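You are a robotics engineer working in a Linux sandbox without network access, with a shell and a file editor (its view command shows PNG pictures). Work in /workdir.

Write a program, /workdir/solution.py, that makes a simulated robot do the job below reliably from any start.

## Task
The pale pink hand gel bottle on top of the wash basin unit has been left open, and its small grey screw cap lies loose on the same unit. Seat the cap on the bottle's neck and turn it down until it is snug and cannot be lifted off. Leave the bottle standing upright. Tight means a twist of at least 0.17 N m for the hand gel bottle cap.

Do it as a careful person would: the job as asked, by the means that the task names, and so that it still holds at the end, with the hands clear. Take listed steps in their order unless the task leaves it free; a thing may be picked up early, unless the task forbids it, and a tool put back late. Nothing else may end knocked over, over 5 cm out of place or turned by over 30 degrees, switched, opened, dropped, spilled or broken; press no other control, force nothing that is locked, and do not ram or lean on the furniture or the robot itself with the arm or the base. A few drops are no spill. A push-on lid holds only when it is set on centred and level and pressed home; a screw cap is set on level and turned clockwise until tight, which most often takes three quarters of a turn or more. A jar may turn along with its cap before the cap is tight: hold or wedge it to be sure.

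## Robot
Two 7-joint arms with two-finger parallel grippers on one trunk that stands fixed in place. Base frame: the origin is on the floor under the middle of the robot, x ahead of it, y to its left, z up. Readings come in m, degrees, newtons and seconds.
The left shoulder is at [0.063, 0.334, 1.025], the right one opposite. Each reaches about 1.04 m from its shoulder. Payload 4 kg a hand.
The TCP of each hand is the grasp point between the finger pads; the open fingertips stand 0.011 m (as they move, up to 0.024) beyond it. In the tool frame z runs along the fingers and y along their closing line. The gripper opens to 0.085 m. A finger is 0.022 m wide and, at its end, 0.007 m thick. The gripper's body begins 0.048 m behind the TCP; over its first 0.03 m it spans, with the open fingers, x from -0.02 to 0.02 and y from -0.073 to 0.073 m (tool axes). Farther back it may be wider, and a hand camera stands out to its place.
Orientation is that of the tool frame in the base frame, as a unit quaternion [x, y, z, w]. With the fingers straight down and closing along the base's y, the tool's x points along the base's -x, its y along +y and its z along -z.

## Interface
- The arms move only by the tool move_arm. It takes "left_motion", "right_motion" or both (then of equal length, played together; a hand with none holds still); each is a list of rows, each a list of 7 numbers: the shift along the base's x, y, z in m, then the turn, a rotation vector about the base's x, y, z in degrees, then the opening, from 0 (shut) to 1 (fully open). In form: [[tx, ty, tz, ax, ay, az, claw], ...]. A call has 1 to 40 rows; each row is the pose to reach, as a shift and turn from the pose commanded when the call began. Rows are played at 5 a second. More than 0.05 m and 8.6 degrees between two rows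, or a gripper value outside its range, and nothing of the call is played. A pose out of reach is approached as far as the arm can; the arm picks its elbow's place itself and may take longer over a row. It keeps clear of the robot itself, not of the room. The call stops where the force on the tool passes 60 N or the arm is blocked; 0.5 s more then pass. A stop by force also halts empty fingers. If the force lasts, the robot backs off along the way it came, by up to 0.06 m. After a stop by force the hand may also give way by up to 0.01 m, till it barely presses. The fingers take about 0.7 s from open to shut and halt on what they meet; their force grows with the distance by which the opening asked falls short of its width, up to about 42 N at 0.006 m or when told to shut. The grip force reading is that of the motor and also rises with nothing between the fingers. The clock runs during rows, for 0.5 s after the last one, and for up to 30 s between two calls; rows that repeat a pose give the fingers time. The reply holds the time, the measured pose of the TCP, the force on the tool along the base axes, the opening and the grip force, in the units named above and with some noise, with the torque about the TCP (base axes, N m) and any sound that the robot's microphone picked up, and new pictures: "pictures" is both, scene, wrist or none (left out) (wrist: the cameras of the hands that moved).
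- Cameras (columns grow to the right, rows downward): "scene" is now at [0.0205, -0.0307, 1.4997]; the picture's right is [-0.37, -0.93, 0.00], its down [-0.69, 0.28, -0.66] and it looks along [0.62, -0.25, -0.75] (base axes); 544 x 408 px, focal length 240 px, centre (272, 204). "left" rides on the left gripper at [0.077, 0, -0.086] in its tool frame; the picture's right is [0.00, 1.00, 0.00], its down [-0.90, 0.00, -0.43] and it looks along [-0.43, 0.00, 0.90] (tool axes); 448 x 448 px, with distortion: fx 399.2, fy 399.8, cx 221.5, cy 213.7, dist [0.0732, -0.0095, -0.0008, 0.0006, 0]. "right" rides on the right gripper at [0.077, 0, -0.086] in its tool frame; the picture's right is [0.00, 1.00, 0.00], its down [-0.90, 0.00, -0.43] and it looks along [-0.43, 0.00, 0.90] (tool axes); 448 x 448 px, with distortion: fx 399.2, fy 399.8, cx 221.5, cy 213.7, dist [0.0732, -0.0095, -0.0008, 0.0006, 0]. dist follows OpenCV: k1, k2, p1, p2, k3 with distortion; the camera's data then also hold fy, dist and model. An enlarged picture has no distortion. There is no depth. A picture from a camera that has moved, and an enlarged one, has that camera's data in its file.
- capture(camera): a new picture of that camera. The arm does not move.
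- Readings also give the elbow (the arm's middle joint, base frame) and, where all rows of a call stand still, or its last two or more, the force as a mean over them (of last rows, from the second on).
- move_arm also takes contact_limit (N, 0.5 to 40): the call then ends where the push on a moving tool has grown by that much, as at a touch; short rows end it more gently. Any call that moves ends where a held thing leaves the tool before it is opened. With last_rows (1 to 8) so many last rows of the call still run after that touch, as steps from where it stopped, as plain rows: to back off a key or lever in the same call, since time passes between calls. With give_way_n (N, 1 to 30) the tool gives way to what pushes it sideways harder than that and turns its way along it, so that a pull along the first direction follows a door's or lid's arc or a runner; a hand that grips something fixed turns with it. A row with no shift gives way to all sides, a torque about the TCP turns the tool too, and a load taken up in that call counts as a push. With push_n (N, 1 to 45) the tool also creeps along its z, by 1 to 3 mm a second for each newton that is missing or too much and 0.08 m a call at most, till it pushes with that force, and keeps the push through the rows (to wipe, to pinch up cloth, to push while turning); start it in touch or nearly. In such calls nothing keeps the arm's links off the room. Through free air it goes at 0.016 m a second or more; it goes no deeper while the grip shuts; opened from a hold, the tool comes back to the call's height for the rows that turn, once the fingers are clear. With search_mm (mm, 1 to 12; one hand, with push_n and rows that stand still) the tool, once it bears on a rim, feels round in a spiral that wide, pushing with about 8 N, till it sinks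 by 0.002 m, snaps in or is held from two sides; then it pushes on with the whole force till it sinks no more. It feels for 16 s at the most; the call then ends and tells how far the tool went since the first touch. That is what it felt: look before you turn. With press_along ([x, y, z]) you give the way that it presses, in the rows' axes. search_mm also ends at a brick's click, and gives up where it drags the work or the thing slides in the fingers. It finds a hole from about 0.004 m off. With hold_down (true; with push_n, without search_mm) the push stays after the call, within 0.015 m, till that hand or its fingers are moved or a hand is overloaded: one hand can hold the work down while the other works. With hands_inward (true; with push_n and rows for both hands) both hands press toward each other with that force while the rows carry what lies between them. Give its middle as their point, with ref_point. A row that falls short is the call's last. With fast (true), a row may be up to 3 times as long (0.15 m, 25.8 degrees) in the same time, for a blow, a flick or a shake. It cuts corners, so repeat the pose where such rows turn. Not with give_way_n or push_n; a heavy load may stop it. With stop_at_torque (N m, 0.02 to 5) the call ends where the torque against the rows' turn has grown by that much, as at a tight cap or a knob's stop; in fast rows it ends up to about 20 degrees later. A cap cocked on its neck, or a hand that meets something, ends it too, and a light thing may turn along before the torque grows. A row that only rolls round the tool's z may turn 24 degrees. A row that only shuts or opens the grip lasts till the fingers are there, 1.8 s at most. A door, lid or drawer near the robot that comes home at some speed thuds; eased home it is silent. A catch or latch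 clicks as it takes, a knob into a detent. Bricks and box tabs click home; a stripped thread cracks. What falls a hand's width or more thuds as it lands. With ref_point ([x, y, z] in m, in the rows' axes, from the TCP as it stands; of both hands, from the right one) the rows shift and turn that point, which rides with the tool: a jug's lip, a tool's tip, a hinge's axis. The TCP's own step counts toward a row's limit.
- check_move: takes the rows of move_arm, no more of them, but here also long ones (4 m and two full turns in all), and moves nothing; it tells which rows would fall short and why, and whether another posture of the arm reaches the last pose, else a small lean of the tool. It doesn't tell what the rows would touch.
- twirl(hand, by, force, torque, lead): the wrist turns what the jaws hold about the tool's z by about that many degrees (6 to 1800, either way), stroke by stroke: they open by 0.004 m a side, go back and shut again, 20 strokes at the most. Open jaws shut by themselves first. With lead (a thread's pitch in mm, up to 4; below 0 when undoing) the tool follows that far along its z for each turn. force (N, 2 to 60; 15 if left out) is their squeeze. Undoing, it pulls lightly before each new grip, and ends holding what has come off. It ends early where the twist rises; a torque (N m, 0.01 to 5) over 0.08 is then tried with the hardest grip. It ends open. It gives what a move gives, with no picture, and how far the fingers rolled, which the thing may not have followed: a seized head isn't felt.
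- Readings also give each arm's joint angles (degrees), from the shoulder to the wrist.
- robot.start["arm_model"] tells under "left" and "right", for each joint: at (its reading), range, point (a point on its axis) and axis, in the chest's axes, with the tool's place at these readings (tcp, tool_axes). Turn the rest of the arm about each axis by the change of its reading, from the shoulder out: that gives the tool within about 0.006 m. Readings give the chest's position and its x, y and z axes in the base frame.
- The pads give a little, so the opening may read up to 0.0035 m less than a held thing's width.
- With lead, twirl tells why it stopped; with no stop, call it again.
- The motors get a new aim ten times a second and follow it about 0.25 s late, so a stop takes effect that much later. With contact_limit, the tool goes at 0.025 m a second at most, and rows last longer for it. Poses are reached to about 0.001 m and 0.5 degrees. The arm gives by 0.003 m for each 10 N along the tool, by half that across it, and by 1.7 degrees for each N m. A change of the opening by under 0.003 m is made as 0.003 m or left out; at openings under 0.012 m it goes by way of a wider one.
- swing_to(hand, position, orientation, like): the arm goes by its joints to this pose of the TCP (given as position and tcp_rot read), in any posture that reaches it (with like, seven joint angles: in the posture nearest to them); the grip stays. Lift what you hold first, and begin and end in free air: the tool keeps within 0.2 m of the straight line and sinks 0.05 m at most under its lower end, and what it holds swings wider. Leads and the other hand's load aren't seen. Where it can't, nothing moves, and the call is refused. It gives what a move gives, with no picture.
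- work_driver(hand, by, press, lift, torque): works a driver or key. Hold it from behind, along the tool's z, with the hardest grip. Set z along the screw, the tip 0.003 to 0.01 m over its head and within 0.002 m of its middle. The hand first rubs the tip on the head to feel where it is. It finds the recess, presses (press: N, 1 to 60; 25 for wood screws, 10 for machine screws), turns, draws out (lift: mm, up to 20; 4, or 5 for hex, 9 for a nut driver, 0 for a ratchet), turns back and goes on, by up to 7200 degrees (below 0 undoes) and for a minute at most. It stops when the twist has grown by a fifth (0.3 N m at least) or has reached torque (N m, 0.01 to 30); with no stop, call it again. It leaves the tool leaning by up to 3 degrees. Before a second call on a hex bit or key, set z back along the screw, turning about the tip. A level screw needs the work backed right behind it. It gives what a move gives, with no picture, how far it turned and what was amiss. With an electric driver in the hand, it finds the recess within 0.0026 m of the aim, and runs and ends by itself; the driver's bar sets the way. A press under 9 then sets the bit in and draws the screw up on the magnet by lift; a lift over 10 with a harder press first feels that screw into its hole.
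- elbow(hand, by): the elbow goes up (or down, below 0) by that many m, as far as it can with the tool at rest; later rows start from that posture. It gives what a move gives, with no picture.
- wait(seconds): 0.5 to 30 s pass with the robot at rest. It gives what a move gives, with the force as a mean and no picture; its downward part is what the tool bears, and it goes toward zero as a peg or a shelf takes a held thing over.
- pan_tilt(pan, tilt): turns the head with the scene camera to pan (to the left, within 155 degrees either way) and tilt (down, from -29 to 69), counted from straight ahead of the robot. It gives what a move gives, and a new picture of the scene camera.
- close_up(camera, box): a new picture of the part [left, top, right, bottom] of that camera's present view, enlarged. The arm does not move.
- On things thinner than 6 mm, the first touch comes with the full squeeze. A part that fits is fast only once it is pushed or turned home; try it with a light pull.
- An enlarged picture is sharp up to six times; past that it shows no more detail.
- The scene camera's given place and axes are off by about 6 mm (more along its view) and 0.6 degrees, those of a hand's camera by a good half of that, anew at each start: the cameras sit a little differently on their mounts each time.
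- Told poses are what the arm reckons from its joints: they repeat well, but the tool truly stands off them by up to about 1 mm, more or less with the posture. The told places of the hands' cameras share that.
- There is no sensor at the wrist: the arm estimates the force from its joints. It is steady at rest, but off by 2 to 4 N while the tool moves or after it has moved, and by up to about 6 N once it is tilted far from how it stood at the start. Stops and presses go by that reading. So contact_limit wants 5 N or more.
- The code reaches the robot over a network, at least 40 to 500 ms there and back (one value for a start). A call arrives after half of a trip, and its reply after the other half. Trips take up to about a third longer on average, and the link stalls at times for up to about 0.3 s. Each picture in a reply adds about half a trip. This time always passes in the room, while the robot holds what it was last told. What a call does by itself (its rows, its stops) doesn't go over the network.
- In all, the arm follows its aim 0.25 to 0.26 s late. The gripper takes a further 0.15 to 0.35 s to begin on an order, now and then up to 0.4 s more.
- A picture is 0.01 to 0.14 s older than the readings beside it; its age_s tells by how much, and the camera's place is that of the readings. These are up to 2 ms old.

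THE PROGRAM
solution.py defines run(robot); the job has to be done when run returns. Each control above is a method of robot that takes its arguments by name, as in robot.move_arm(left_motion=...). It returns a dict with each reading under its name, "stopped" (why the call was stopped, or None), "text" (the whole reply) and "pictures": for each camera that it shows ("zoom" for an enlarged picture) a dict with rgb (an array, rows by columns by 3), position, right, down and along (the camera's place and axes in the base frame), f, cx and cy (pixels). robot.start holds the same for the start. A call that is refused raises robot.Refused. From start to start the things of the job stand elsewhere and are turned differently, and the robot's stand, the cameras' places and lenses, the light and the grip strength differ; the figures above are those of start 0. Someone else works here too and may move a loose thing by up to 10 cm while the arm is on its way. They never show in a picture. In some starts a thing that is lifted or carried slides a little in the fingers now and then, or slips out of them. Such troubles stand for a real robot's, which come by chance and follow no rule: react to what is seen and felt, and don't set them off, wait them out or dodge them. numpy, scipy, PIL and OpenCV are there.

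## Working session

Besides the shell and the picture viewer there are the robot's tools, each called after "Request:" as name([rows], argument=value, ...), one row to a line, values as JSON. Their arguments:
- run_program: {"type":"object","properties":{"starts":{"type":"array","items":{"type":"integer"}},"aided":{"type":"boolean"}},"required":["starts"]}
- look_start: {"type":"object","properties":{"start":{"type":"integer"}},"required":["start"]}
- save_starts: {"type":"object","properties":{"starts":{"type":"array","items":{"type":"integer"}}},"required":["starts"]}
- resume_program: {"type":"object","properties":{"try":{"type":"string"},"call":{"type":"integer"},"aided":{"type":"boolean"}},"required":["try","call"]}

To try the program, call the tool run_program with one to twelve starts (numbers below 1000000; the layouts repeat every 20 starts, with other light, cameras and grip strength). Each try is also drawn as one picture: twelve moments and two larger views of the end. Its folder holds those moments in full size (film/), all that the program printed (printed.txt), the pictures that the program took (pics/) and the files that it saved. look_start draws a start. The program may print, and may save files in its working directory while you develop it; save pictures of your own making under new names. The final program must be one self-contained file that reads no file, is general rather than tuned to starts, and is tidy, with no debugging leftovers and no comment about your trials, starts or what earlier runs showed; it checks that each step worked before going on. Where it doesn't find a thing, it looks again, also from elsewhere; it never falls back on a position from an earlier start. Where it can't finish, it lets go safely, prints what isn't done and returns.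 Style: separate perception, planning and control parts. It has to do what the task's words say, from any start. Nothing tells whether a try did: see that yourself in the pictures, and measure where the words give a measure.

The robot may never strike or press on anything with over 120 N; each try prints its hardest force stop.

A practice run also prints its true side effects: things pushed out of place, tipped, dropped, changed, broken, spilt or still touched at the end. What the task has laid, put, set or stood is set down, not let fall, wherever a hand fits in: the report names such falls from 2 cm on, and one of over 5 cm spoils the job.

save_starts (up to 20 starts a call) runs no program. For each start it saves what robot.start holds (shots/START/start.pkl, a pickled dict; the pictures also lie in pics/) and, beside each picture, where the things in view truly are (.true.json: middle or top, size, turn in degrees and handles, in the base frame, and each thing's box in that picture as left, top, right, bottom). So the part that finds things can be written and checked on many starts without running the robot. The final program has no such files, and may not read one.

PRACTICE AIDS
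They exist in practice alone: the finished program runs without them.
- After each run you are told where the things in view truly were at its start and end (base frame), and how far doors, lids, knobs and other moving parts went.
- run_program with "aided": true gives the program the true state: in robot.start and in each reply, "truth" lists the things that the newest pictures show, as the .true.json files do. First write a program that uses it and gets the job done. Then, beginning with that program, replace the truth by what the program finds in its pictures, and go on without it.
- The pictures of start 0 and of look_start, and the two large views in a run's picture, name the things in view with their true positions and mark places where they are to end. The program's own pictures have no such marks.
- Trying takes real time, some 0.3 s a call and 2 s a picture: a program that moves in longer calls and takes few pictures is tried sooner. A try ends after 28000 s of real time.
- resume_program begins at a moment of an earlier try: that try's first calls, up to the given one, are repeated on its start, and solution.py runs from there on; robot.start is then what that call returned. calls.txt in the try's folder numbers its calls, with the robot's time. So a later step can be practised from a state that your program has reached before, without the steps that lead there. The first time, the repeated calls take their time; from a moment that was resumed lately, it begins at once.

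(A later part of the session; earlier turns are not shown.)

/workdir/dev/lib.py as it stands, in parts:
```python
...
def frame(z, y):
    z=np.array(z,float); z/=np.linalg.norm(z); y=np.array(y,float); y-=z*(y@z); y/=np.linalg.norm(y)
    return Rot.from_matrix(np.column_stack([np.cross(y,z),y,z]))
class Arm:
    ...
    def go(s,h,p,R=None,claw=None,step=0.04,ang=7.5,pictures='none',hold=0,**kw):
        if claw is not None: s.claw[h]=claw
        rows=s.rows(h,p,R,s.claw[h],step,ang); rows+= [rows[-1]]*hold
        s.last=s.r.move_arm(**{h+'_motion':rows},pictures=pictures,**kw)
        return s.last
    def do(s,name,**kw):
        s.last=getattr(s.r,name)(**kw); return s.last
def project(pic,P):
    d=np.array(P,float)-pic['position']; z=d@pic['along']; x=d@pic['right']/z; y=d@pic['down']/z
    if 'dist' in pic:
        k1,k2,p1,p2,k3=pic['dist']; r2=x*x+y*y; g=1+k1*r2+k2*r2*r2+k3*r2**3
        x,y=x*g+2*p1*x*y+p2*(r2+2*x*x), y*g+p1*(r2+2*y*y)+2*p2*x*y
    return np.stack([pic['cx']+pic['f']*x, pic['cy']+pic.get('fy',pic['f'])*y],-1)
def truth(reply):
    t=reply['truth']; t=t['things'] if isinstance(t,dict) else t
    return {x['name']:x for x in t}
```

View /workdir/runs/002_start0/film.png

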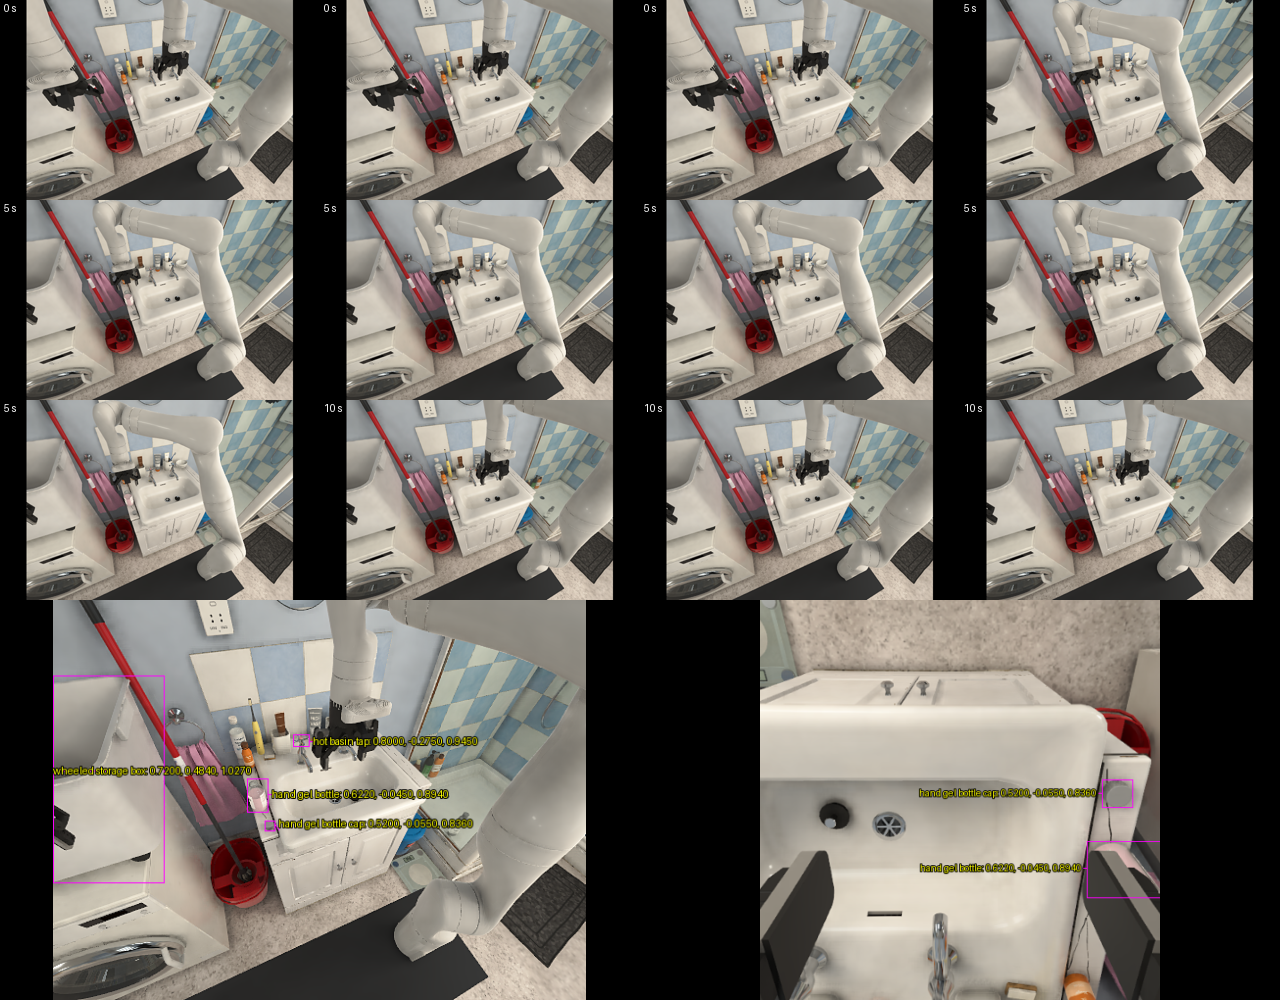

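```bash
cd /workdir; cat > dev/mont.py <<'E'
import sys,cv2,numpy as np
# usage: mont.py out cols height files...
out=sys.argv[1]; cols=int(sys.argv[2]); H=int(sys.argv[3]); ims=[]
for f in sys.argv[4:]:
    im=cv2.imread(f); im=cv2.resize(im,(int(im.shape[1]*H/im.shape[0]),H),interpolation=cv2.INTER_CUBIC if H>im.shape[0] else cv2.INTER_AREA)
    p=f.split('/'); lab=(p[-3] if len(p)>2 else '')+' '+p[-1][:-4]
    cv2.putText(im,lab,(3,12),0,0.4,(0,0,255),1); ims.append(im)
W=max(i.shape[1] for i in ims)
ims=[np.pad(i,((0,0),(0,W-i.shape[1]),(0,0))) for i in ims]
while len(ims)%cols: ims.append(np.zeros_like(ims[0]))
cv2.imwrite(out,np.vstack([np.hstack(ims[i:i+cols]) for i in range(0,len(ims),cols)]))
E
d=runs/002_start0/pics; python3 dev/mont.py dev/m.png 2 560 $d/001_zoom.png $d/003_right.png $d/004_zoom.png $d/005_zoom.png
```

```text
(no output)
```

View /workdir/dev/m.png

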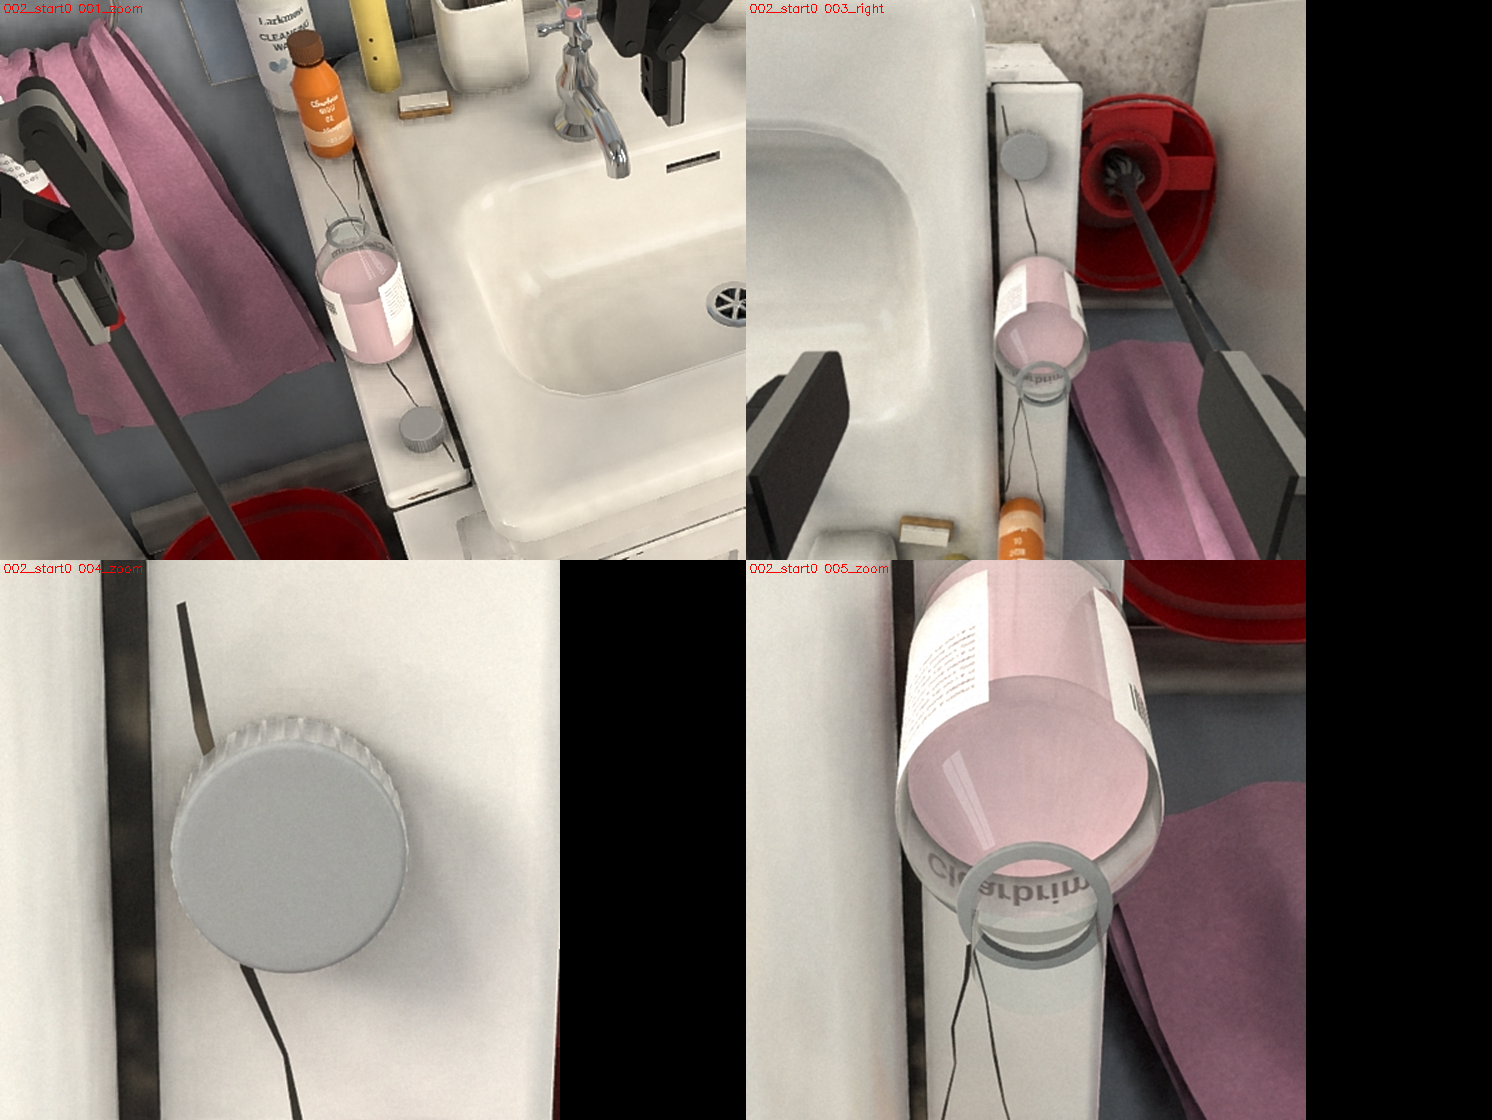

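```bash
cd /workdir; cat > dev/kin.py <<'E'
import numpy as np, pickle
from scipy.spatial.transform import Rotation as Rot
from scipy.optimize import least_squares
CH=np.array([0,0,1.0248])
def fk(m,q):
    R=np.eye(3); t=np.zeros(3); pts=[]
    for a,p,ax,qq in zip(m['at'],m['point'],m['axis'],q):
        p=np.array(p); pts.append(R@p+t+CH)
        r=Rot.from_rotvec(np.array(ax)/np.linalg.norm(ax)*np.radians(qq-a)).as_matrix()
        t=t+R@(p-r@p); R=R@r
    return R@np.array(m['tcp'])+t+CH, R@np.array(m['tool_axes']).T, np.array(pts)
def ik(m,p,R,q0,w=1e-5):
    lo,hi=np.array(m['range']).T
    def f(q):
        P,RR,_=fk(m,q); return np.r_[P-p,0.3*Rot.from_matrix(RR@R.T).as_rotvec(),w*(q-q0)]
    s=least_squares(f,np.clip(q0,lo+1,hi-1),bounds=(lo,hi)); return s.x,np.linalg.norm(s.fun[:6])
E
cat > dev/t1.py <<'E'
import sys; sys.path.insert(0,'dev')
from kin import *; from lib import frame
np.set_printoptions(precision=3,suppress=True,linewidth=200)
for i in range(20):
    s=pickle.load(open(f'shots/{i}/start.pkl','rb')); print(i,s['left_joint angles'],s['right_joint angles'],s['left_tcp_rot'],s['right_tcp_rot'])
s=pickle.load(open('shots/0/start.pkl','rb')); m=s['arm_model']['left']
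rng=np.random.default_rng(0)
for yaw in (0,-25):
  for P in ([0.62,-0.045,0.895],[0.48,0.058,0.895]):
    y=np.radians(yaw); R=frame([np.cos(y),np.sin(y),0],[np.sin(y),-np.cos(y),0]).as_matrix()
    print(yaw,P)
    for k in range(8):
        lo,hi=np.array(m['range']).T
        q0=rng.uniform(lo,hi) if k else np.array(m['at'])
        q,e=ik(m,np.array(P),R,q0)
        if e<2e-3: print('  ',np.round(q),fk(m,q)[2][3],fk(m,q)[2][5])
E
python3 dev/t1.py
```

```text
0 [36.0, 9.0, -0.7, 71.9, 0.1, 99.1, 143.3] [-27.8, 9.6, -53.3, 74.6, 7.7, 99.5, 156.2] [0.0, 1.0, 0.0, 0.0] [0.0, 1.0, 0.001, 0.001]
1 [30.5, 2.8, -0.9, 78.7, 0.0, 98.6, 148.6] [-1.1, 16.2, -36.3, 73.7, 9.2, 93.0, 146.3] [0.0, 1.0, 0.0, 0.0] [0.002, 1.0, 0.003, 0.0]
2 [-1.4, 10.6, -27.4, 77.5, 4.9, 93.0, 154.6] [-21.2, 11.6, -50.4, 75.0, 9.0, 97.4, 152.6] [0.0, 1.0, 0.0, 0.0] [0.0, 1.0, 0.0, 0.0]
3 [33.5, -3.3, 6.9, 81.5, 0.3, 101.5, 153.5] [1.3, 21.3, -39.6, 80.4, 13.5, 83.0, 139.4] [0.0, 1.0, -0.001, 0.001] [0.0, 1.0, 0.0, 0.0]
4 [-1.5, 17.1, -38.5, 73.5, 10.6, 92.8, 144.8] [18.0, 2.0, -13.2, 81.7, 0.5, 96.4, 149.0] [0.0, 1.0, 0.0, 0.001] [0.0, 1.0, 0.0, 0.0]
5 [30.0, 4.9, -3.6, 77.5, 0.3, 97.6, 146.5] [-11.3, 17.6, -48.7, 80.5, 13.2, 87.6, 143.4] [0.0, 1.0, 0.0, 0.0] [0.0, 1.0, 0.001, 0.001]
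6 [31.7, 1.3, 1.6, 80.1, 0.0, 98.6, 149.9] [-14.3, 16.1, -49.9, 79.3, 12.2, 90.1, 145.5] [0.0, 1.0, 0.0, 0.0] [0.0, 1.0, 0.001, 0.001]
7 [30.8, 5.4, -2.9, 74.5, 0.2, 100.2, 146.4] [30.6, 6.1, -3.6, 71.8, 0.4, 102.1, 145.8] [0.0, 1.0, 0.0, -0.001] [0.0, 1.0, 0.0, 0.0]
8 [-15.0, 14.3, -47.4, 81.4, 10.5, 88.7, 148.3] [9.4, 19.4, -28.9, 72.8, 9.3, 90.1, 143.1] [0.001, 1.0, -0.001, 0.0] [0.0, 1.0, 0.0, -0.001]
9 [-12.4, 18.4, -51.3, 79.8, 14.3, 88.5, 142.3] [-1.9, 17.9, -39.3, 77.3, 11.2, 88.7, 143.7] [0.0, 1.0, 0.0, 0.0] [0.001, 1.0, 0.0, 0.0]
10 [28.5, 4.1, -4.3, 79.2, 0.3, 96.8, 147.2] [-8.6, 17.4, -45.2, 81.4, 12.3, 86.2, 143.9] [-0.002, 1.0, 0.0, 0.0] [0.0, 1.0, 0.0, 0.001]
11 [-2.7, 16.7, -38.9, 74.9, 10.4, 91.9, 145.4] [-14.9, 18.2, -52.6, 83.4, 14.4, 85.4, 142.6] [0.0, 1.0, 0.0, 0.0] [0.0, 1.0, 0.0, 0.0]
12 [4.2, 17.7, -32.7, 72.3, 9.5, 92.6, 144.8] [30.9, 4.1, -1.7, 78.1, 0.1, 97.8, 147.4] [0.001, 1.0, 0.0, 0.0] [0.001, 1.0, 0.0, 0.0]
13 [-26.1, 7.5, -47.7, 79.8, 5.5, 95.2, 159.2] [36.0, 7.7, 0.3, 76.6, 0.0, 95.7, 144.3] [0.001, 1.0, 0.0, 0.0] [0.001, 1.0, 0.0, 0.001]
14 [-50.1, 18.0, -87.0, 81.0, 18.2, 97.5, 145.7] [0.2, 16.6, -35.4, 73.5, 9.5, 92.7, 145.9] [0.0, 1.0, 0.0, 0.001] [0.001, 1.0, 0.0, 0.001]
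15 [25.8, 5.0, -8.5, 79.8, 0.8, 95.2, 145.9] [30.5, 5.4, -3.7, 80.0, 0.4, 94.6, 145.8] [0.001, 1.0, 0.0, 0.0] [0.001, 1.0, 0.0, 0.0]
16 [-13.4, 16.9, -49.8, 80.7, 12.8, 88.3, 144.5] [-1.0, 16.5, -36.7, 73.4, 9.8, 93.2, 146.0] [0.001, 1.0, 0.0, 0.0] [0.001, 1.0, 0.0, 0.0]
17 [30.1, 7.3, -5.9, 74.2, 0.8, 98.5, 144.1] [-17.0, 15.1, -51.4, 78.3, 11.7, 92.1, 147.0] [0.0, 1.0, 0.0, 0.0] [0.0, 1.0, 0.001, 0.0]
18 [32.9, 3.8, 0.6, 79.5, 0.0, 96.8, 147.7] [7.4, 19.6, -30.9, 76.4, 9.9, 86.7, 142.6] [0.0, 1.0, 0.0, 0.0] [0.001, 1.0, 0.0, 0.0]
19 [128.1, -34.0, 72.9, 93.3, 32.5, 96.7, 125.7] [33.3, 7.3, -2.0, 73.2, 0.2, 99.4, 144.6] [0.0, 1.0, 0.0, 0.0] [0.002, 1.0, 0.001, 0.0]
0 [0.62, -0.045, 0.895]
   [ 69.  66.  18. 103. -63. -70.   3.] [ 0.206 -0.028  1.191] [ 0.311 -0.045  0.895]
   [  21.   87.  -59.  101.  165.  117. -125.] [0.455 0.186 1.052] [ 0.311 -0.045  0.895]
   [  15.  108.  -84.  101. -163.  117.  -93.] [0.452 0.236 0.902] [ 0.311 -0.045  0.895]
   [ 96.  90.  68. 104. -73. -23. -21.] [ 0.024 -0.089  1.017] [ 0.311 -0.045  0.895]
   [-130.  -65.  175.  102.  128.   86. -167.] [0.293 0.027 1.201] [ 0.31  -0.045  0.895]
   [  15.  108.  -84.  101. -163.  117.  -93.] [0.452 0.236 0.902] [ 0.311 -0.045  0.895]
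0 [0.48, 0.058, 0.895]
   [ 95.  73.  34. 132. -70. -63. -28.] [ 0.035 -0.072  1.147] [0.171 0.058 0.895]
   [ 82.  67.  17. 131. -70. -80. -22.] [ 0.123 -0.054  1.185] [0.17  0.058 0.895]
   [ 68.  66.   0. 131. -69. -96. -16.] [ 0.209 -0.025  1.196] [0.171 0.058 0.895]
   [110.  87.  55. 132. 115.  37. 139.] [-0.075 -0.068  1.045] [0.17  0.058 0.895]
   [ 122.  111.   79.  132. -175.   13.   61.] [-0.136 -0.007  0.866] [0.171 0.058 0.895]
-25 [0.62, -0.045, 0.895]
   [  36.   64.   -6.  117.  166.   93. -175.] [0.368 0.109 1.207] [0.339 0.086 0.895]
   [  36.   64.   -6.  117.  166.   93. -175.] [0.368 0.109 1.207] [0.339 0.086 0.895]
   [ -92. -109.  -95.  116.  -17.  -53.  -95.] [ 0.064 -0.065  0.881] [0.339 0.086 0.895]
   [ -92. -114.  -90.  116.  -14.  -51. -103.] [ 0.061 -0.05   0.845] [0.339 0.086 0.895]
   [  91.  126.  100.  119.   -6.  -48. -123.] [ 0.065 -0.007  0.772] [0.339 0.086 0.895]
-25 [0.48, 0.058, 0.895]
```

```bash
cd /workdir; cat > dev/t2.py <<'E'
import sys; sys.path.insert(0,'dev')
from kin import *; from lib import frame
np.set_printoptions(precision=3,suppress=True,linewidth=200)
s=pickle.load(open('shots/0/start.pkl','rb')); m=s['arm_model']['left']
def side(yaw,pitch):
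    y,p=np.radians([yaw,pitch]); return frame([np.cos(y)*np.cos(p),np.sin(y)*np.cos(p),-np.sin(p)],[np.sin(y),-np.cos(y),0]).as_matrix()
q0=np.array(m['at'])
for P,yaw,pitch in (([0.50,0.0,1.05],0,8),([0.50,0.05,1.05],-15,8),([0.52,0.0,1.10],-25,15)):
    q,e=ik(m,np.array(P),side(yaw,pitch),np.array([65,55,5,120,-55,-70,0.]))
    print(P,np.round(q),e)
    for t in np.linspace(0,1,9):
        p,R,pts=fk(m,q0+(q-q0)*t); print('   ',p,R[:,2],pts[3],pts[5])
E
python3 dev/t2.py
cat > dev/e2.py <<'E'
def side(yaw,pitch):
    y,p=np.radians([yaw,pitch]); return frame([np.cos(y)*np.cos(p),np.sin(y)*np.cos(p),-np.sin(p)],[np.sin(y),-np.cos(y),0])
def run(robot):
    T=truth(robot.start); b=np.array(T['hand gel bottle']['centre']); c=np.array(T['hand gel bottle cap']['centre'])
    a=Arm(robot)
    r=a.go('right',[0.35,-0.35,1.2])
    r=a.do('pan_tilt',pan=10,tilt=35); print(r['truth'])
    R=side(0,8)
    r=a.do('swing_to',hand='left',position=[0.48,float(b[1]),1.05],orientation=R.as_quat().tolist(),like=[65,55,5,120,-55,-70,0]); print(r['text'])
    r=a.go('left',[0.47,b[1],1.0],R,pictures='both'); print(r['text'])
    r=a.go('left',[0.45,b[1]+0.02,0.92],R,pictures='both'); print(r['text'])
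    p=r['pictures']['left']
    for P,w in ((c,60),(b+[0,0,0.0],110),(b+[0,0,0.05],40)):
        u=project(p,P); print(u); r=robot.close_up(camera='left',box=[int(u[0]-w),max(0,int(u[1]-w)),int(u[0]+w),min(447,int(u[1]+w))])
    r=a.go('left',[0.52,b[1],0.92],R,pictures='both'); print(r['text'])
E
cat dev/lib.py dev/e2.py > solution.py
```

```text
[0.5, 0.0, 1.05] [ 71.  32.   4. 123. -73. -72.  23.] 1.6139504167725712e-06
    [0.361 0.105 1.181] [-0.001 -0.    -1.   ] [0.116 0.296 1.44 ] [0.361 0.105 1.49 ]
    [ 0.383 -0.009  1.136] [ 0.058 -0.252 -0.966] [0.13  0.278 1.436] [0.365 0.069 1.435]
    [ 0.394 -0.11   1.109] [ 0.116 -0.474 -0.873] [0.141 0.258 1.431] [0.358 0.037 1.379]
    [ 0.409 -0.183  1.091] [ 0.214 -0.626 -0.75 ] [0.149 0.236 1.425] [0.343 0.011 1.323]
    [ 0.434 -0.219  1.074] [ 0.367 -0.685 -0.63 ] [0.153 0.214 1.418] [ 0.321 -0.007  1.269]
    [ 0.466 -0.215  1.054] [ 0.56  -0.637 -0.53 ] [0.155 0.19  1.41 ] [ 0.292 -0.018  1.218]
    [ 0.495 -0.17   1.035] [ 0.756 -0.485 -0.441] [0.153 0.166 1.401] [ 0.261 -0.02   1.171]
    [ 0.509 -0.093  1.029] [ 0.911 -0.255 -0.324] [0.148 0.142 1.391] [ 0.227 -0.014  1.129]
    [0.5  0.   1.05] [ 0.99  -0.    -0.139] [0.14  0.118 1.379] [0.193 0.    1.093]
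[0.5, 0.05, 1.05] [ 60.  26.   8. 143. -39. -71.   4.] 1.4214130989609326e-06
    [0.361 0.105 1.181] [-0.001 -0.    -1.   ] [0.116 0.296 1.44 ] [0.361 0.105 1.49 ]
    [0.395 0.027 1.124] [ 0.088 -0.175 -0.981] [0.127 0.283 1.438] [0.368 0.082 1.427]
    [ 0.42  -0.038  1.077] [ 0.179 -0.333 -0.926] [0.136 0.269 1.434] [0.364 0.065 1.364]
    [ 0.441 -0.084  1.041] [ 0.289 -0.452 -0.844] [0.143 0.254 1.43 ] [0.351 0.056 1.302]
    [ 0.462 -0.104  1.015] [ 0.426 -0.514 -0.744] [0.15  0.238 1.426] [0.331 0.055 1.245]
    [ 0.484 -0.096  0.999] [ 0.581 -0.513 -0.632] [0.154 0.222 1.42 ] [0.304 0.063 1.194]
    [ 0.501 -0.062  0.996] [ 0.737 -0.454 -0.5  ] [0.157 0.205 1.415] [0.272 0.078 1.151]
    [ 0.508 -0.01   1.012] [ 0.87  -0.357 -0.339] [0.158 0.187 1.408] [0.239 0.101 1.117]
    [0.5  0.05 1.05] [ 0.957 -0.256 -0.139] [0.158 0.17  1.401] [0.204 0.129 1.093]
[0.52, 0.0, 1.1] [ 55.  13.   9. 132. -30. -42.  16.] 2.505669035351456e-06
    [0.361 0.105 1.181] [-0.001 -0.    -1.   ] [0.116 0.296 1.44 ] [0.361 0.105 1.49 ]
    [0.391 0.046 1.142] [ 0.094 -0.152 -0.984] [0.118 0.291 1.44 ] [0.362 0.094 1.446]
    [ 0.416 -0.006  1.112] [ 0.188 -0.295 -0.937] [0.119 0.287 1.439] [0.358 0.086 1.402]
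    [ 0.438 -0.047  1.092] [ 0.288 -0.415 -0.863] [0.119 0.282 1.439] [0.349 0.082 1.359]
    [ 0.459 -0.073  1.08 ] [ 0.4   -0.5   -0.768] [0.12  0.277 1.438] [0.335 0.082 1.317]
    [ 0.48  -0.081  1.074] [ 0.523 -0.543 -0.657] [0.12  0.272 1.437] [0.318 0.087 1.278]
    [ 0.499 -0.071  1.076] [ 0.65  -0.539 -0.536] [0.12  0.267 1.436] [0.298 0.096 1.241]
    [ 0.513 -0.043  1.084] [ 0.772 -0.491 -0.403] [0.119 0.262 1.436] [0.275 0.109 1.208]
    [ 0.52 -0.    1.1 ] [ 0.875 -0.408 -0.259] [0.119 0.256 1.435] [0.249 0.126 1.18 ]
```

```bash
cd /workdir; python3 - <<'E'
s=open('dev/e2.py').read()
s=s.replace("position=[0.48,float(b[1]),1.05],orientation=R.as_quat().tolist(),like=[65,55,5,120,-55,-70,0]","position=[0.50,0.0,1.10],orientation=side(-22,15).as_quat().tolist(),like=[55,13,9,132,-30,-42,16]")
open('dev/e2.py','w').write(s)
E
cat dev/lib.py dev/e2.py > solution.py
```

```text
(no output)
```

Request:
run_program(starts=[0], aided=true)

```text
start 0: the program ran to its end; ended at 19 s after 9 calls; force stops 0; side effects: none; picture: runs/003_start0/film.png
truly, at the start (base frame, m): hand gel bottle middle [0.622, -0.045, 0.894], turned 80.0 degrees; hand gel bottle cap middle [0.52, -0.055, 0.836], turned 180.0 degrees
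truly, at the end (base frame, m): hand gel bottle middle [0.622, -0.045, 0.894], turned 80.0 degrees; hand gel bottle cap middle [0.52, -0.055, 0.836], turned 180.0 degrees; night oil bottle cap middle [0.865, -0.059, 0.936], turned -80.0 degrees; night oil bottle middle [0.865, -0.059, 0.884], turned -80.0 degrees; hot basin tap middle [0.8, -0.275, 0.945], turned to 0.0 degrees (shut 0.0, open 150.0); nail brush middle [0.875, -0.149, 0.841], turned -100.0 degrees; yellow toothbrush button middle [0.915, -0.118, 0.95], slid to -0.0 (shut 0.0, open 0.003); electric toothbrush middle [0.93, -0.124, 0.96], turned -110.0 degrees; mop middle [0.839, 0.177, 0.792], turned 179.0 degrees; cleansing water bottle middle [0.95, -0.044, 0.92], turned -80.0 degrees; toothbrush beaker middle [0.915, -0.219, 0.881], turned -90.0 degrees; cleansing water bottle cap middle [0.95, -0.044, 1.007], turned -80.0 degrees
truly, parts that move: hot basin tap turns from 0 (shut) to 150 (open) degrees: 0 at the start, 0 to 0 on the way, 0 at the end; yellow toothbrush button slides from 0 (shut) to 3 (open) mm: -0 at the start, -0 to -0 on the way, -0 at the end
-0.0447, 1.0002]
left_tcp_rot: [0.754, 0.003, 0.657, -0.001]
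left_contact_force: [1.3, 1.3, -0.5]
left_ft_torque: [0.01, -0.07, -0.16]
left_width: 0.0853
left_gripper_force: 0.0
left_joint angles: [78.2, 41.9, 5.1, 117.9, -79.4, -74.2, 19.3]
left_elbow: [0.123, 0.0561, 1.3369]
right_position: [0.3495, -0.3493, 1.2004]
right_tcp_rot: [0.0, 1.0, 0.001, 0.001]
right_contact_force: [0.6, 0.5, -0.3]
right_ft_torque: [-0.08, 0.16, -0.02]
right_width: 0.0853
right_gripper_force: 0.1
right_joint angles: [-92.3, 9.1, -100.4, 79.1, 9.1, 102.3, 173.7]
right_elbow: [0.045, -0.3901, 1.441]
left joints allow a turn about the tool's z of: [150.0, -200.0]
chest position: [0.0001, -0.0, 1.0248]
chest axes: [[1.0, 0.0, 0.0], [0.0, 1.0, -0.0001], [0.0, 0.0001, 1.0]]
head pan, tilt: [10.0, 34.9]
t: 15.5
left_position: [0.4502, -0.0256, 0.92]
left_tcp_rot: [0.754, -0.001, 0.657, -0.002]
left_contact_force: [2.3, 1.3, -1.9]
left_ft_torque: [0.0, -0.29, -0.14]
left_width: 0.0853
left_gripper_force: 0.1
left_joint angles: [79.9, 53.4, 4.5, 121.7, -78.2, -77.6, 4.4]
left_elbow: [0.125, -0.0021, 1.2751]
right_position: [0.3495, -0.3495, 1.2004]
right_tcp_rot: [0.0, 1.0, 0.001, 0.001]
right_contact_force: [0.6, 0.4, -0.7]
right_ft_torque: [-0.08, 0.16, -0.03]
right_width: 0.0853
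right_gripper_force: 0.0
right_joint angles: [-92.3, 9.1, -100.4, 79.1, 9.1, 102.3, 173.7]
right_elbow: [0.045, -0.3901, 1.441]
left joints allow a turn about the tool's z of: [170.0, -180.0]
chest position: [0.0001, -0.0001, 1.0248]
chest axes: [[1.0, 0.0, 0.0], [0.0, 1.0, 0.0], [0.0, 0.0, 1.0]]
head pan, tilt: [10.0, 34.9]
[278.77529039 335.28364626]
[252.20481634 154.28145728]
[255.68714136  76.85751757]
t: 18.2
left_position: [0.5202, -0.0445, 0.9196]
left_tcp_rot: [0.754, -0.001, 0.657, 0.002]
left_contact_force: [1.1, 2.1, -2.8]
left_ft_torque: [-0.12, -0.42, -0.31]
left_width: 0.0853
left_gripper_force: 0.1
left_joint angles: [73.2, 54.5, 8.0, 114.6, -70.8, -72.2, 8.3]
left_elbow: [0.1641, 0.0029, 1.2681]
right_position: [0.3499, -0.3494, 1.2004]
right_tcp_rot: [0.0, 1.0, 0.001, 0.001]
right_contact_force: [0.2, 0.3, -1.4]
right_ft_torque: [-0.06, 0.12, -0.02]
right_width: 0.0853
right_gripper_force: 0.1
right_joint angles: [-92.0, 9.1, -100.1, 79.1, 9.1, 102.3, 173.8]
right_elbow: [0.045, -0.3901, 1.441]
left joints allow a turn about the tool's z of: [170.0, -210.0]
chest position: [0.0001, -0.0001, 1.0248]
chest axes: [[1.0, 0.0, 0.0], [0.0, 1.0, 0.0], [0.0, 0.0, 1.0]]
head pan, tilt: [10.0, 34.9]
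```

```bash
cd /workdir; d=runs/003_start0/pics; ls $d; head -1 runs/003_start0/printed.txt | tr '}' '\n' | cut -c1-220; python3 dev/mont.py dev/m.png 3 448 $d/002_scene.png $d/004_left.png $d/005_left.png $d/006_zoom.png $d/007_zoom.png $d/008_zoom.png $d/009_left.png $d/009_scene.png
```

```text
000_left.json
000_left.png
000_right.json
000_right.png
000_scene.json
000_scene.png
002_scene.json
002_scene.png
005_left.json
005_left.png
005_scene.json
005_scene.png
006_left.json
006_left.png
006_scene.json
006_scene.png
007_zoom.json
007_zoom.png
008_zoom.json
008_zoom.png
009_zoom.json
009_zoom.png
010_left.json
010_left.png
010_scene.json
010_scene.png
[{'name': 'hand gel bottle', 'centre': [0.622, -0.045, 0.894], 'size': [0.058, 0.058, 0.133], 'yaw': 80.0, 'tilt': 0, 'foot_top_z': [0.828, 0.961]
, {'name': 'hand gel bottle cap', 'centre': [0.52, -0.055, 0.836], 'size': [0.031, 0.031, 0.016], 'yaw': 180.0, 'tilt': 0, 'foot_top_z': [0.828, 0.844]
][ WARN:0@0.026] global loadsave.cpp:275 findDecoder imread_('runs/003_start0/pics/004_left.png'): can't open/read file: check file path/integrity
Traceback (most recent call last):
  File "/workdir/dev/mont.py", line 5, in <module>
    im=cv2.imread(f); im=cv2.resize(im,(int(im.shape[1]*H/im.shape[0]),H),interpolation=cv2.INTER_CUBIC if H>im.shape[0] else cv2.INTER_AREA)
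                                            ^^^^^^^^
AttributeError: 'NoneType' object has no attribute 'shape'
```

View /workdir/dev/m.png

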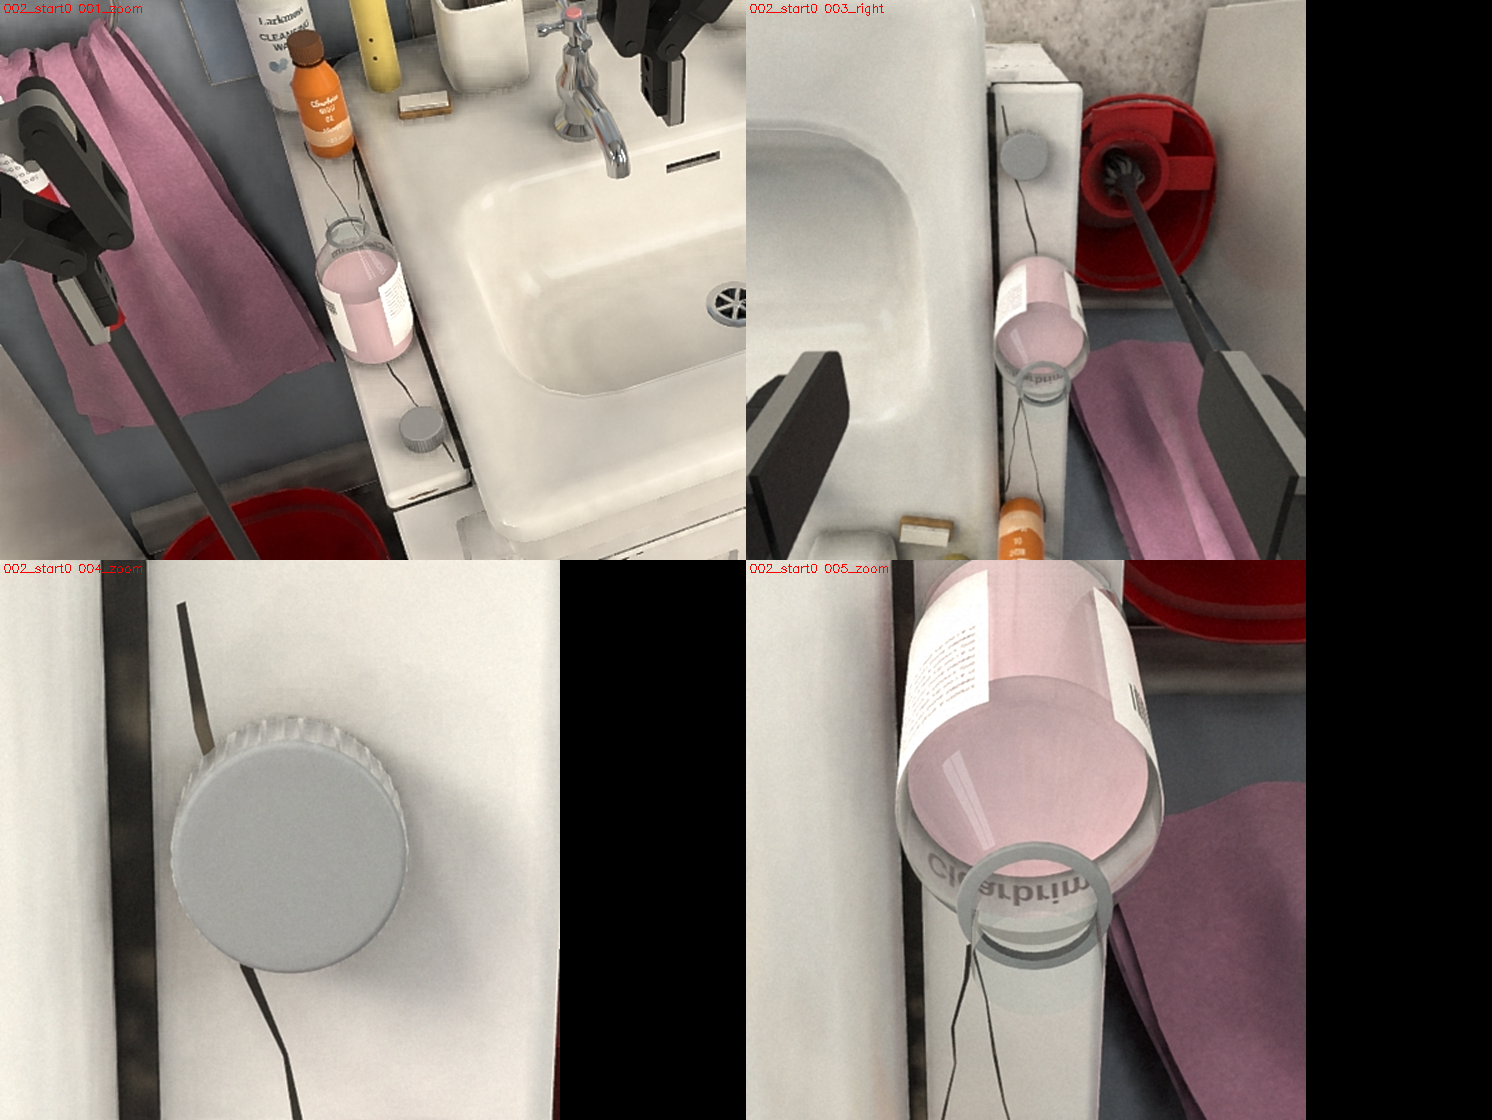

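```bash
cd /workdir; d=runs/003_start0/pics; sed -n 2p runs/003_start0/printed.txt | tr '}' '\n' | cut -c1-200; python3 dev/mont.py dev/m.png 3 448 $d/002_scene.png $d/005_left.png $d/006_left.png $d/007_zoom.png $d/008_zoom.png $d/009_zoom.png $d/010_left.png $d/010_scene.png
```

```text
t: 12.2
```

View /workdir/dev/m.png

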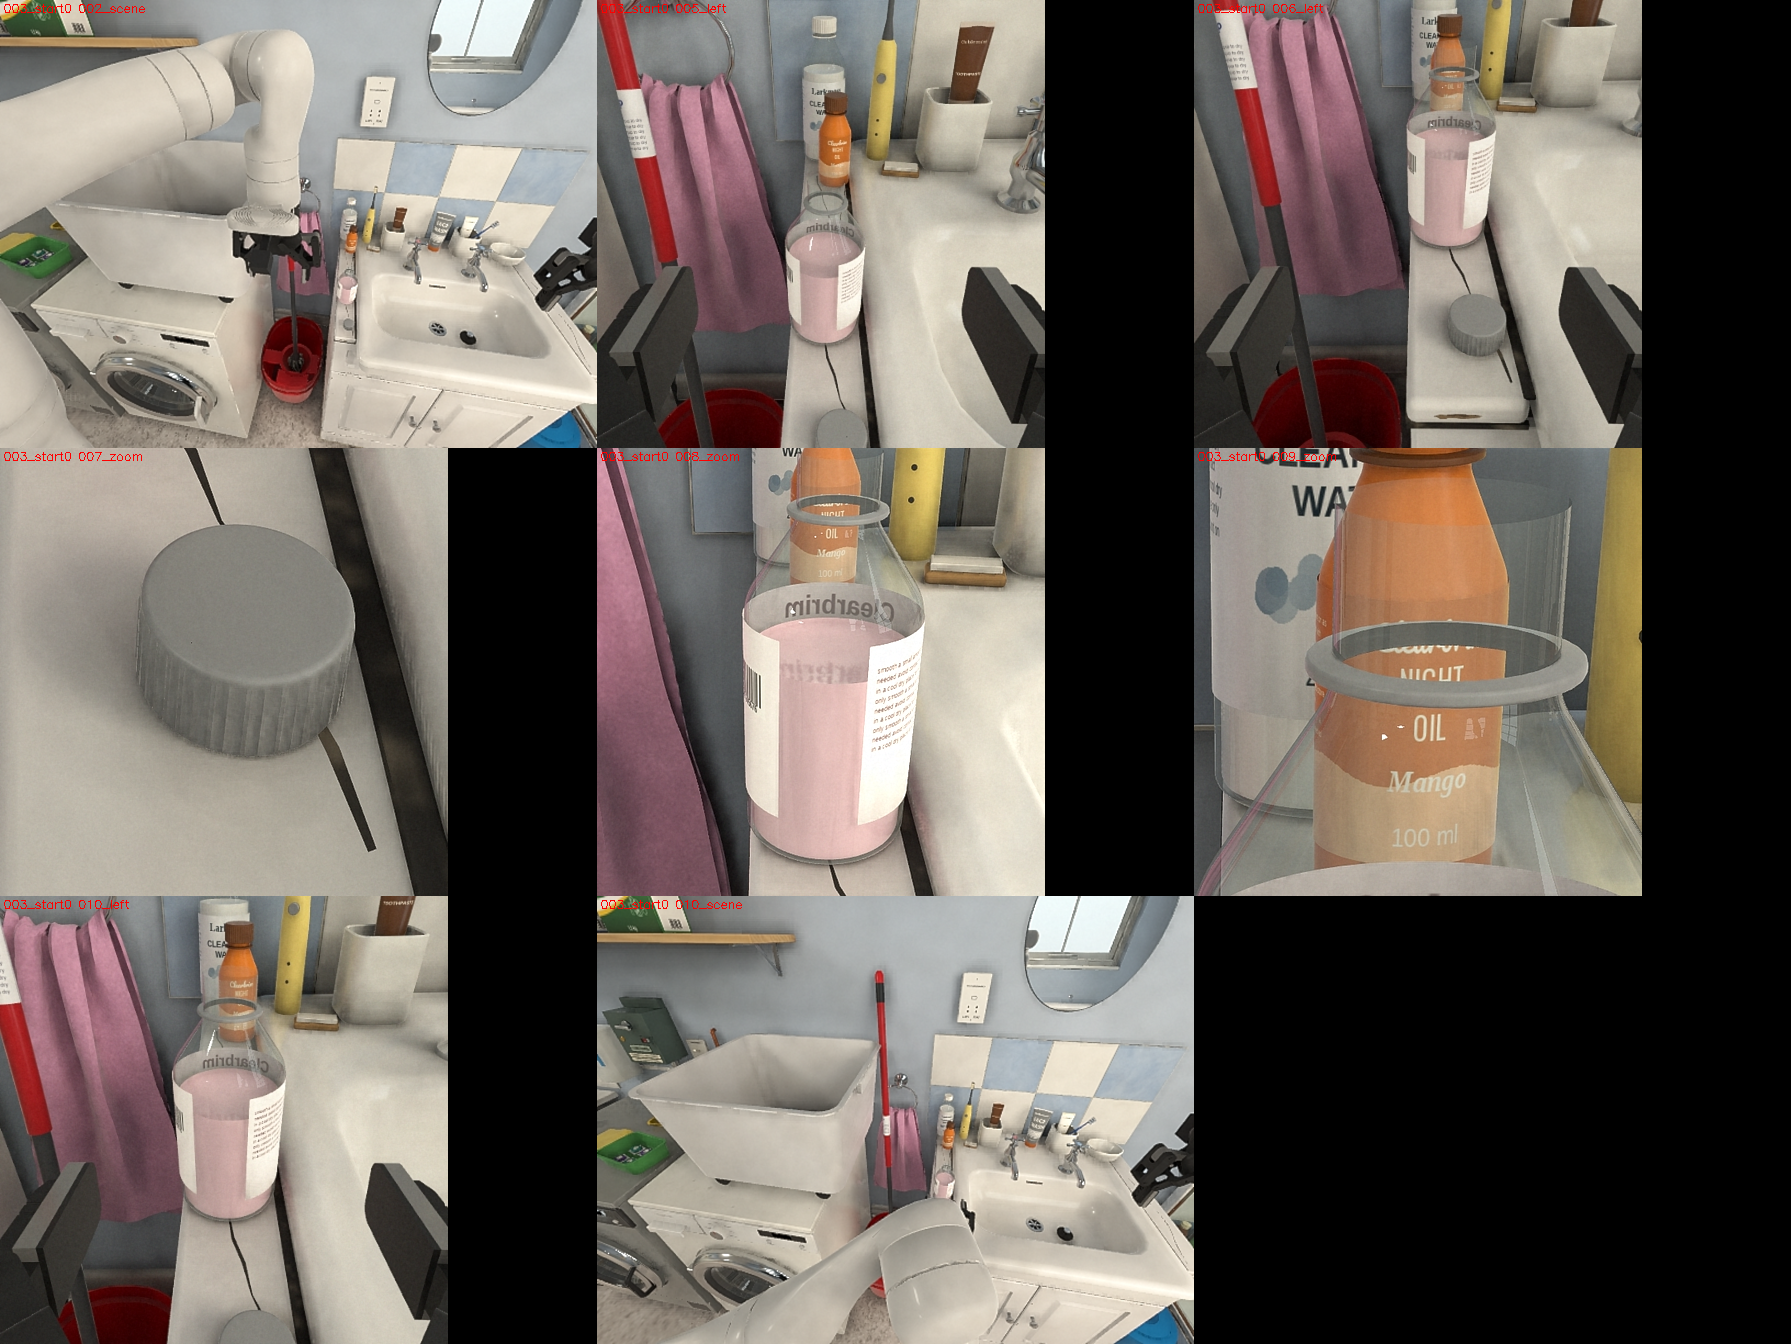

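```bash
cd /workdir; cat >> dev/lib.py <<'E'
def side(yaw,pitch):
    y,p=np.radians([yaw,pitch]); return frame([np.cos(y)*np.cos(p),np.sin(y)*np.cos(p),-np.sin(p)],[np.sin(y),-np.cos(y),0])
def down(roll=0):
    return Rot.from_quat([0,1,0,0])*Rot.from_rotvec([0,0,np.radians(roll)])
STD=('t:','left_','right_','chest','head')
def show(tag,r,h='right'):
    extra=[l for l in r['text'].split('\n') if not l.startswith(STD) and 'joints allow' not in l]
    print(tag,'t',r.get('t'),h[0],r[h+'_position'],'F',r[h+'_contact_force'],'T',r[h+'_ft_torque'],'w',r[h+'_width'],'g',r[h+'_gripper_force'],'j7',r[h+'_joint angles'][6],'stop',r['stopped'],extra)
    if r.get('truth'):
        for t in r['truth']:
            if 'hand gel' in t['name']: print('      ',t['name'],t['centre'],t['yaw'],t['tilt'],t['foot_top_z'])
def zoom(robot,cam,pic,P,w):
    u=project(pic,P); u=np.clip(u,w,447-w); return robot.close_up(camera=cam,box=[int(u[0]-w),int(u[1]-w),int(u[0]+w),int(u[1]+w)])
E
cat > dev/e3.py <<'E'
def run(robot):
    T=truth(robot.start); b=np.array(T['hand gel bottle']['centre']); c=np.array(T['hand gel bottle cap']['centre'])
    a=Arm(robot)
    r=a.go('right',[0.40,-0.30,1.15])
    r=a.do('swing_to',hand='left',position=[0.50,0.0,1.10],orientation=side(-22,15).as_quat().tolist(),like=[55,13,9,132,-30,-42,16]); show('sw',r,'left')
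    r=a.go('left',[0.40,0.12,1.0],side(10,8)); show('park',r,'left'); print(r['left_joint angles'],r['left_elbow'])
    r=a.go('right',[c[0],c[1],1.0],down(),0.6,pictures='both'); show('above',r)
    r=a.go('right',[c[0],c[1],0.90],down(),pictures='wrist'); show('above',r)
    r=a.go('right',[c[0],c[1],0.8535],down(),step=0.01,contact_limit=8,pictures='wrist'); show('at',r)
    r=a.go('right',[c[0],c[1],0.8535],down(),0.3,hold=2,pictures='wrist'); show('grip',r)
    r=a.go('right',[c[0],c[1],1.04],down(),step=0.02,pictures='wrist'); show('lift',r)
    r=a.go('right',[b[0],b[1],1.04],down(),step=0.02,pictures='wrist'); show('over',r)
    R=side(0,8)
    r=a.go('left',[b[0]-0.12,b[1],0.90],R,pictures='wrist'); show('pre',r,'left')
    r=a.go('left',[b[0],b[1],0.885],R,step=0.015,pictures='wrist'); show('around',r,'left')
    r=a.go('left',[b[0],b[1],0.885],R,0.055/0.085,hold=3,pictures='both'); show('hold',r,'left')
    r=a.go('right',[b[0],b[1],0.995],down(),step=0.01,pictures='wrist'); show('hover',r)
    r=a.do('capture',camera='left') if 0 else robot.capture(camera='left')
    r=a.go('right',[b[0],b[1],0.96],down(),step=0.003,contact_limit=6,pictures='wrist'); show('touch',r)
    r=robot.capture(camera='left'); show('cap',dict(a.last,truth=r['truth']))
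    for k in range(24):
        r=a.do('move_arm',right_motion=[[0,0,0,0,0,-7,0.3],[0,0,0,0,0,-13,0.3]],push_n=6,pictures='none'); show('turn%d'%k,r)
        if k%4==3:
            q=robot.capture(camera='left'); show('cap',dict(a.last,truth=q['truth']),'left')
        if abs(r['right_ft_torque'][2])>0.5: break
E
cat dev/lib.py dev/e3.py > solution.py
```

```text
(no output)
```

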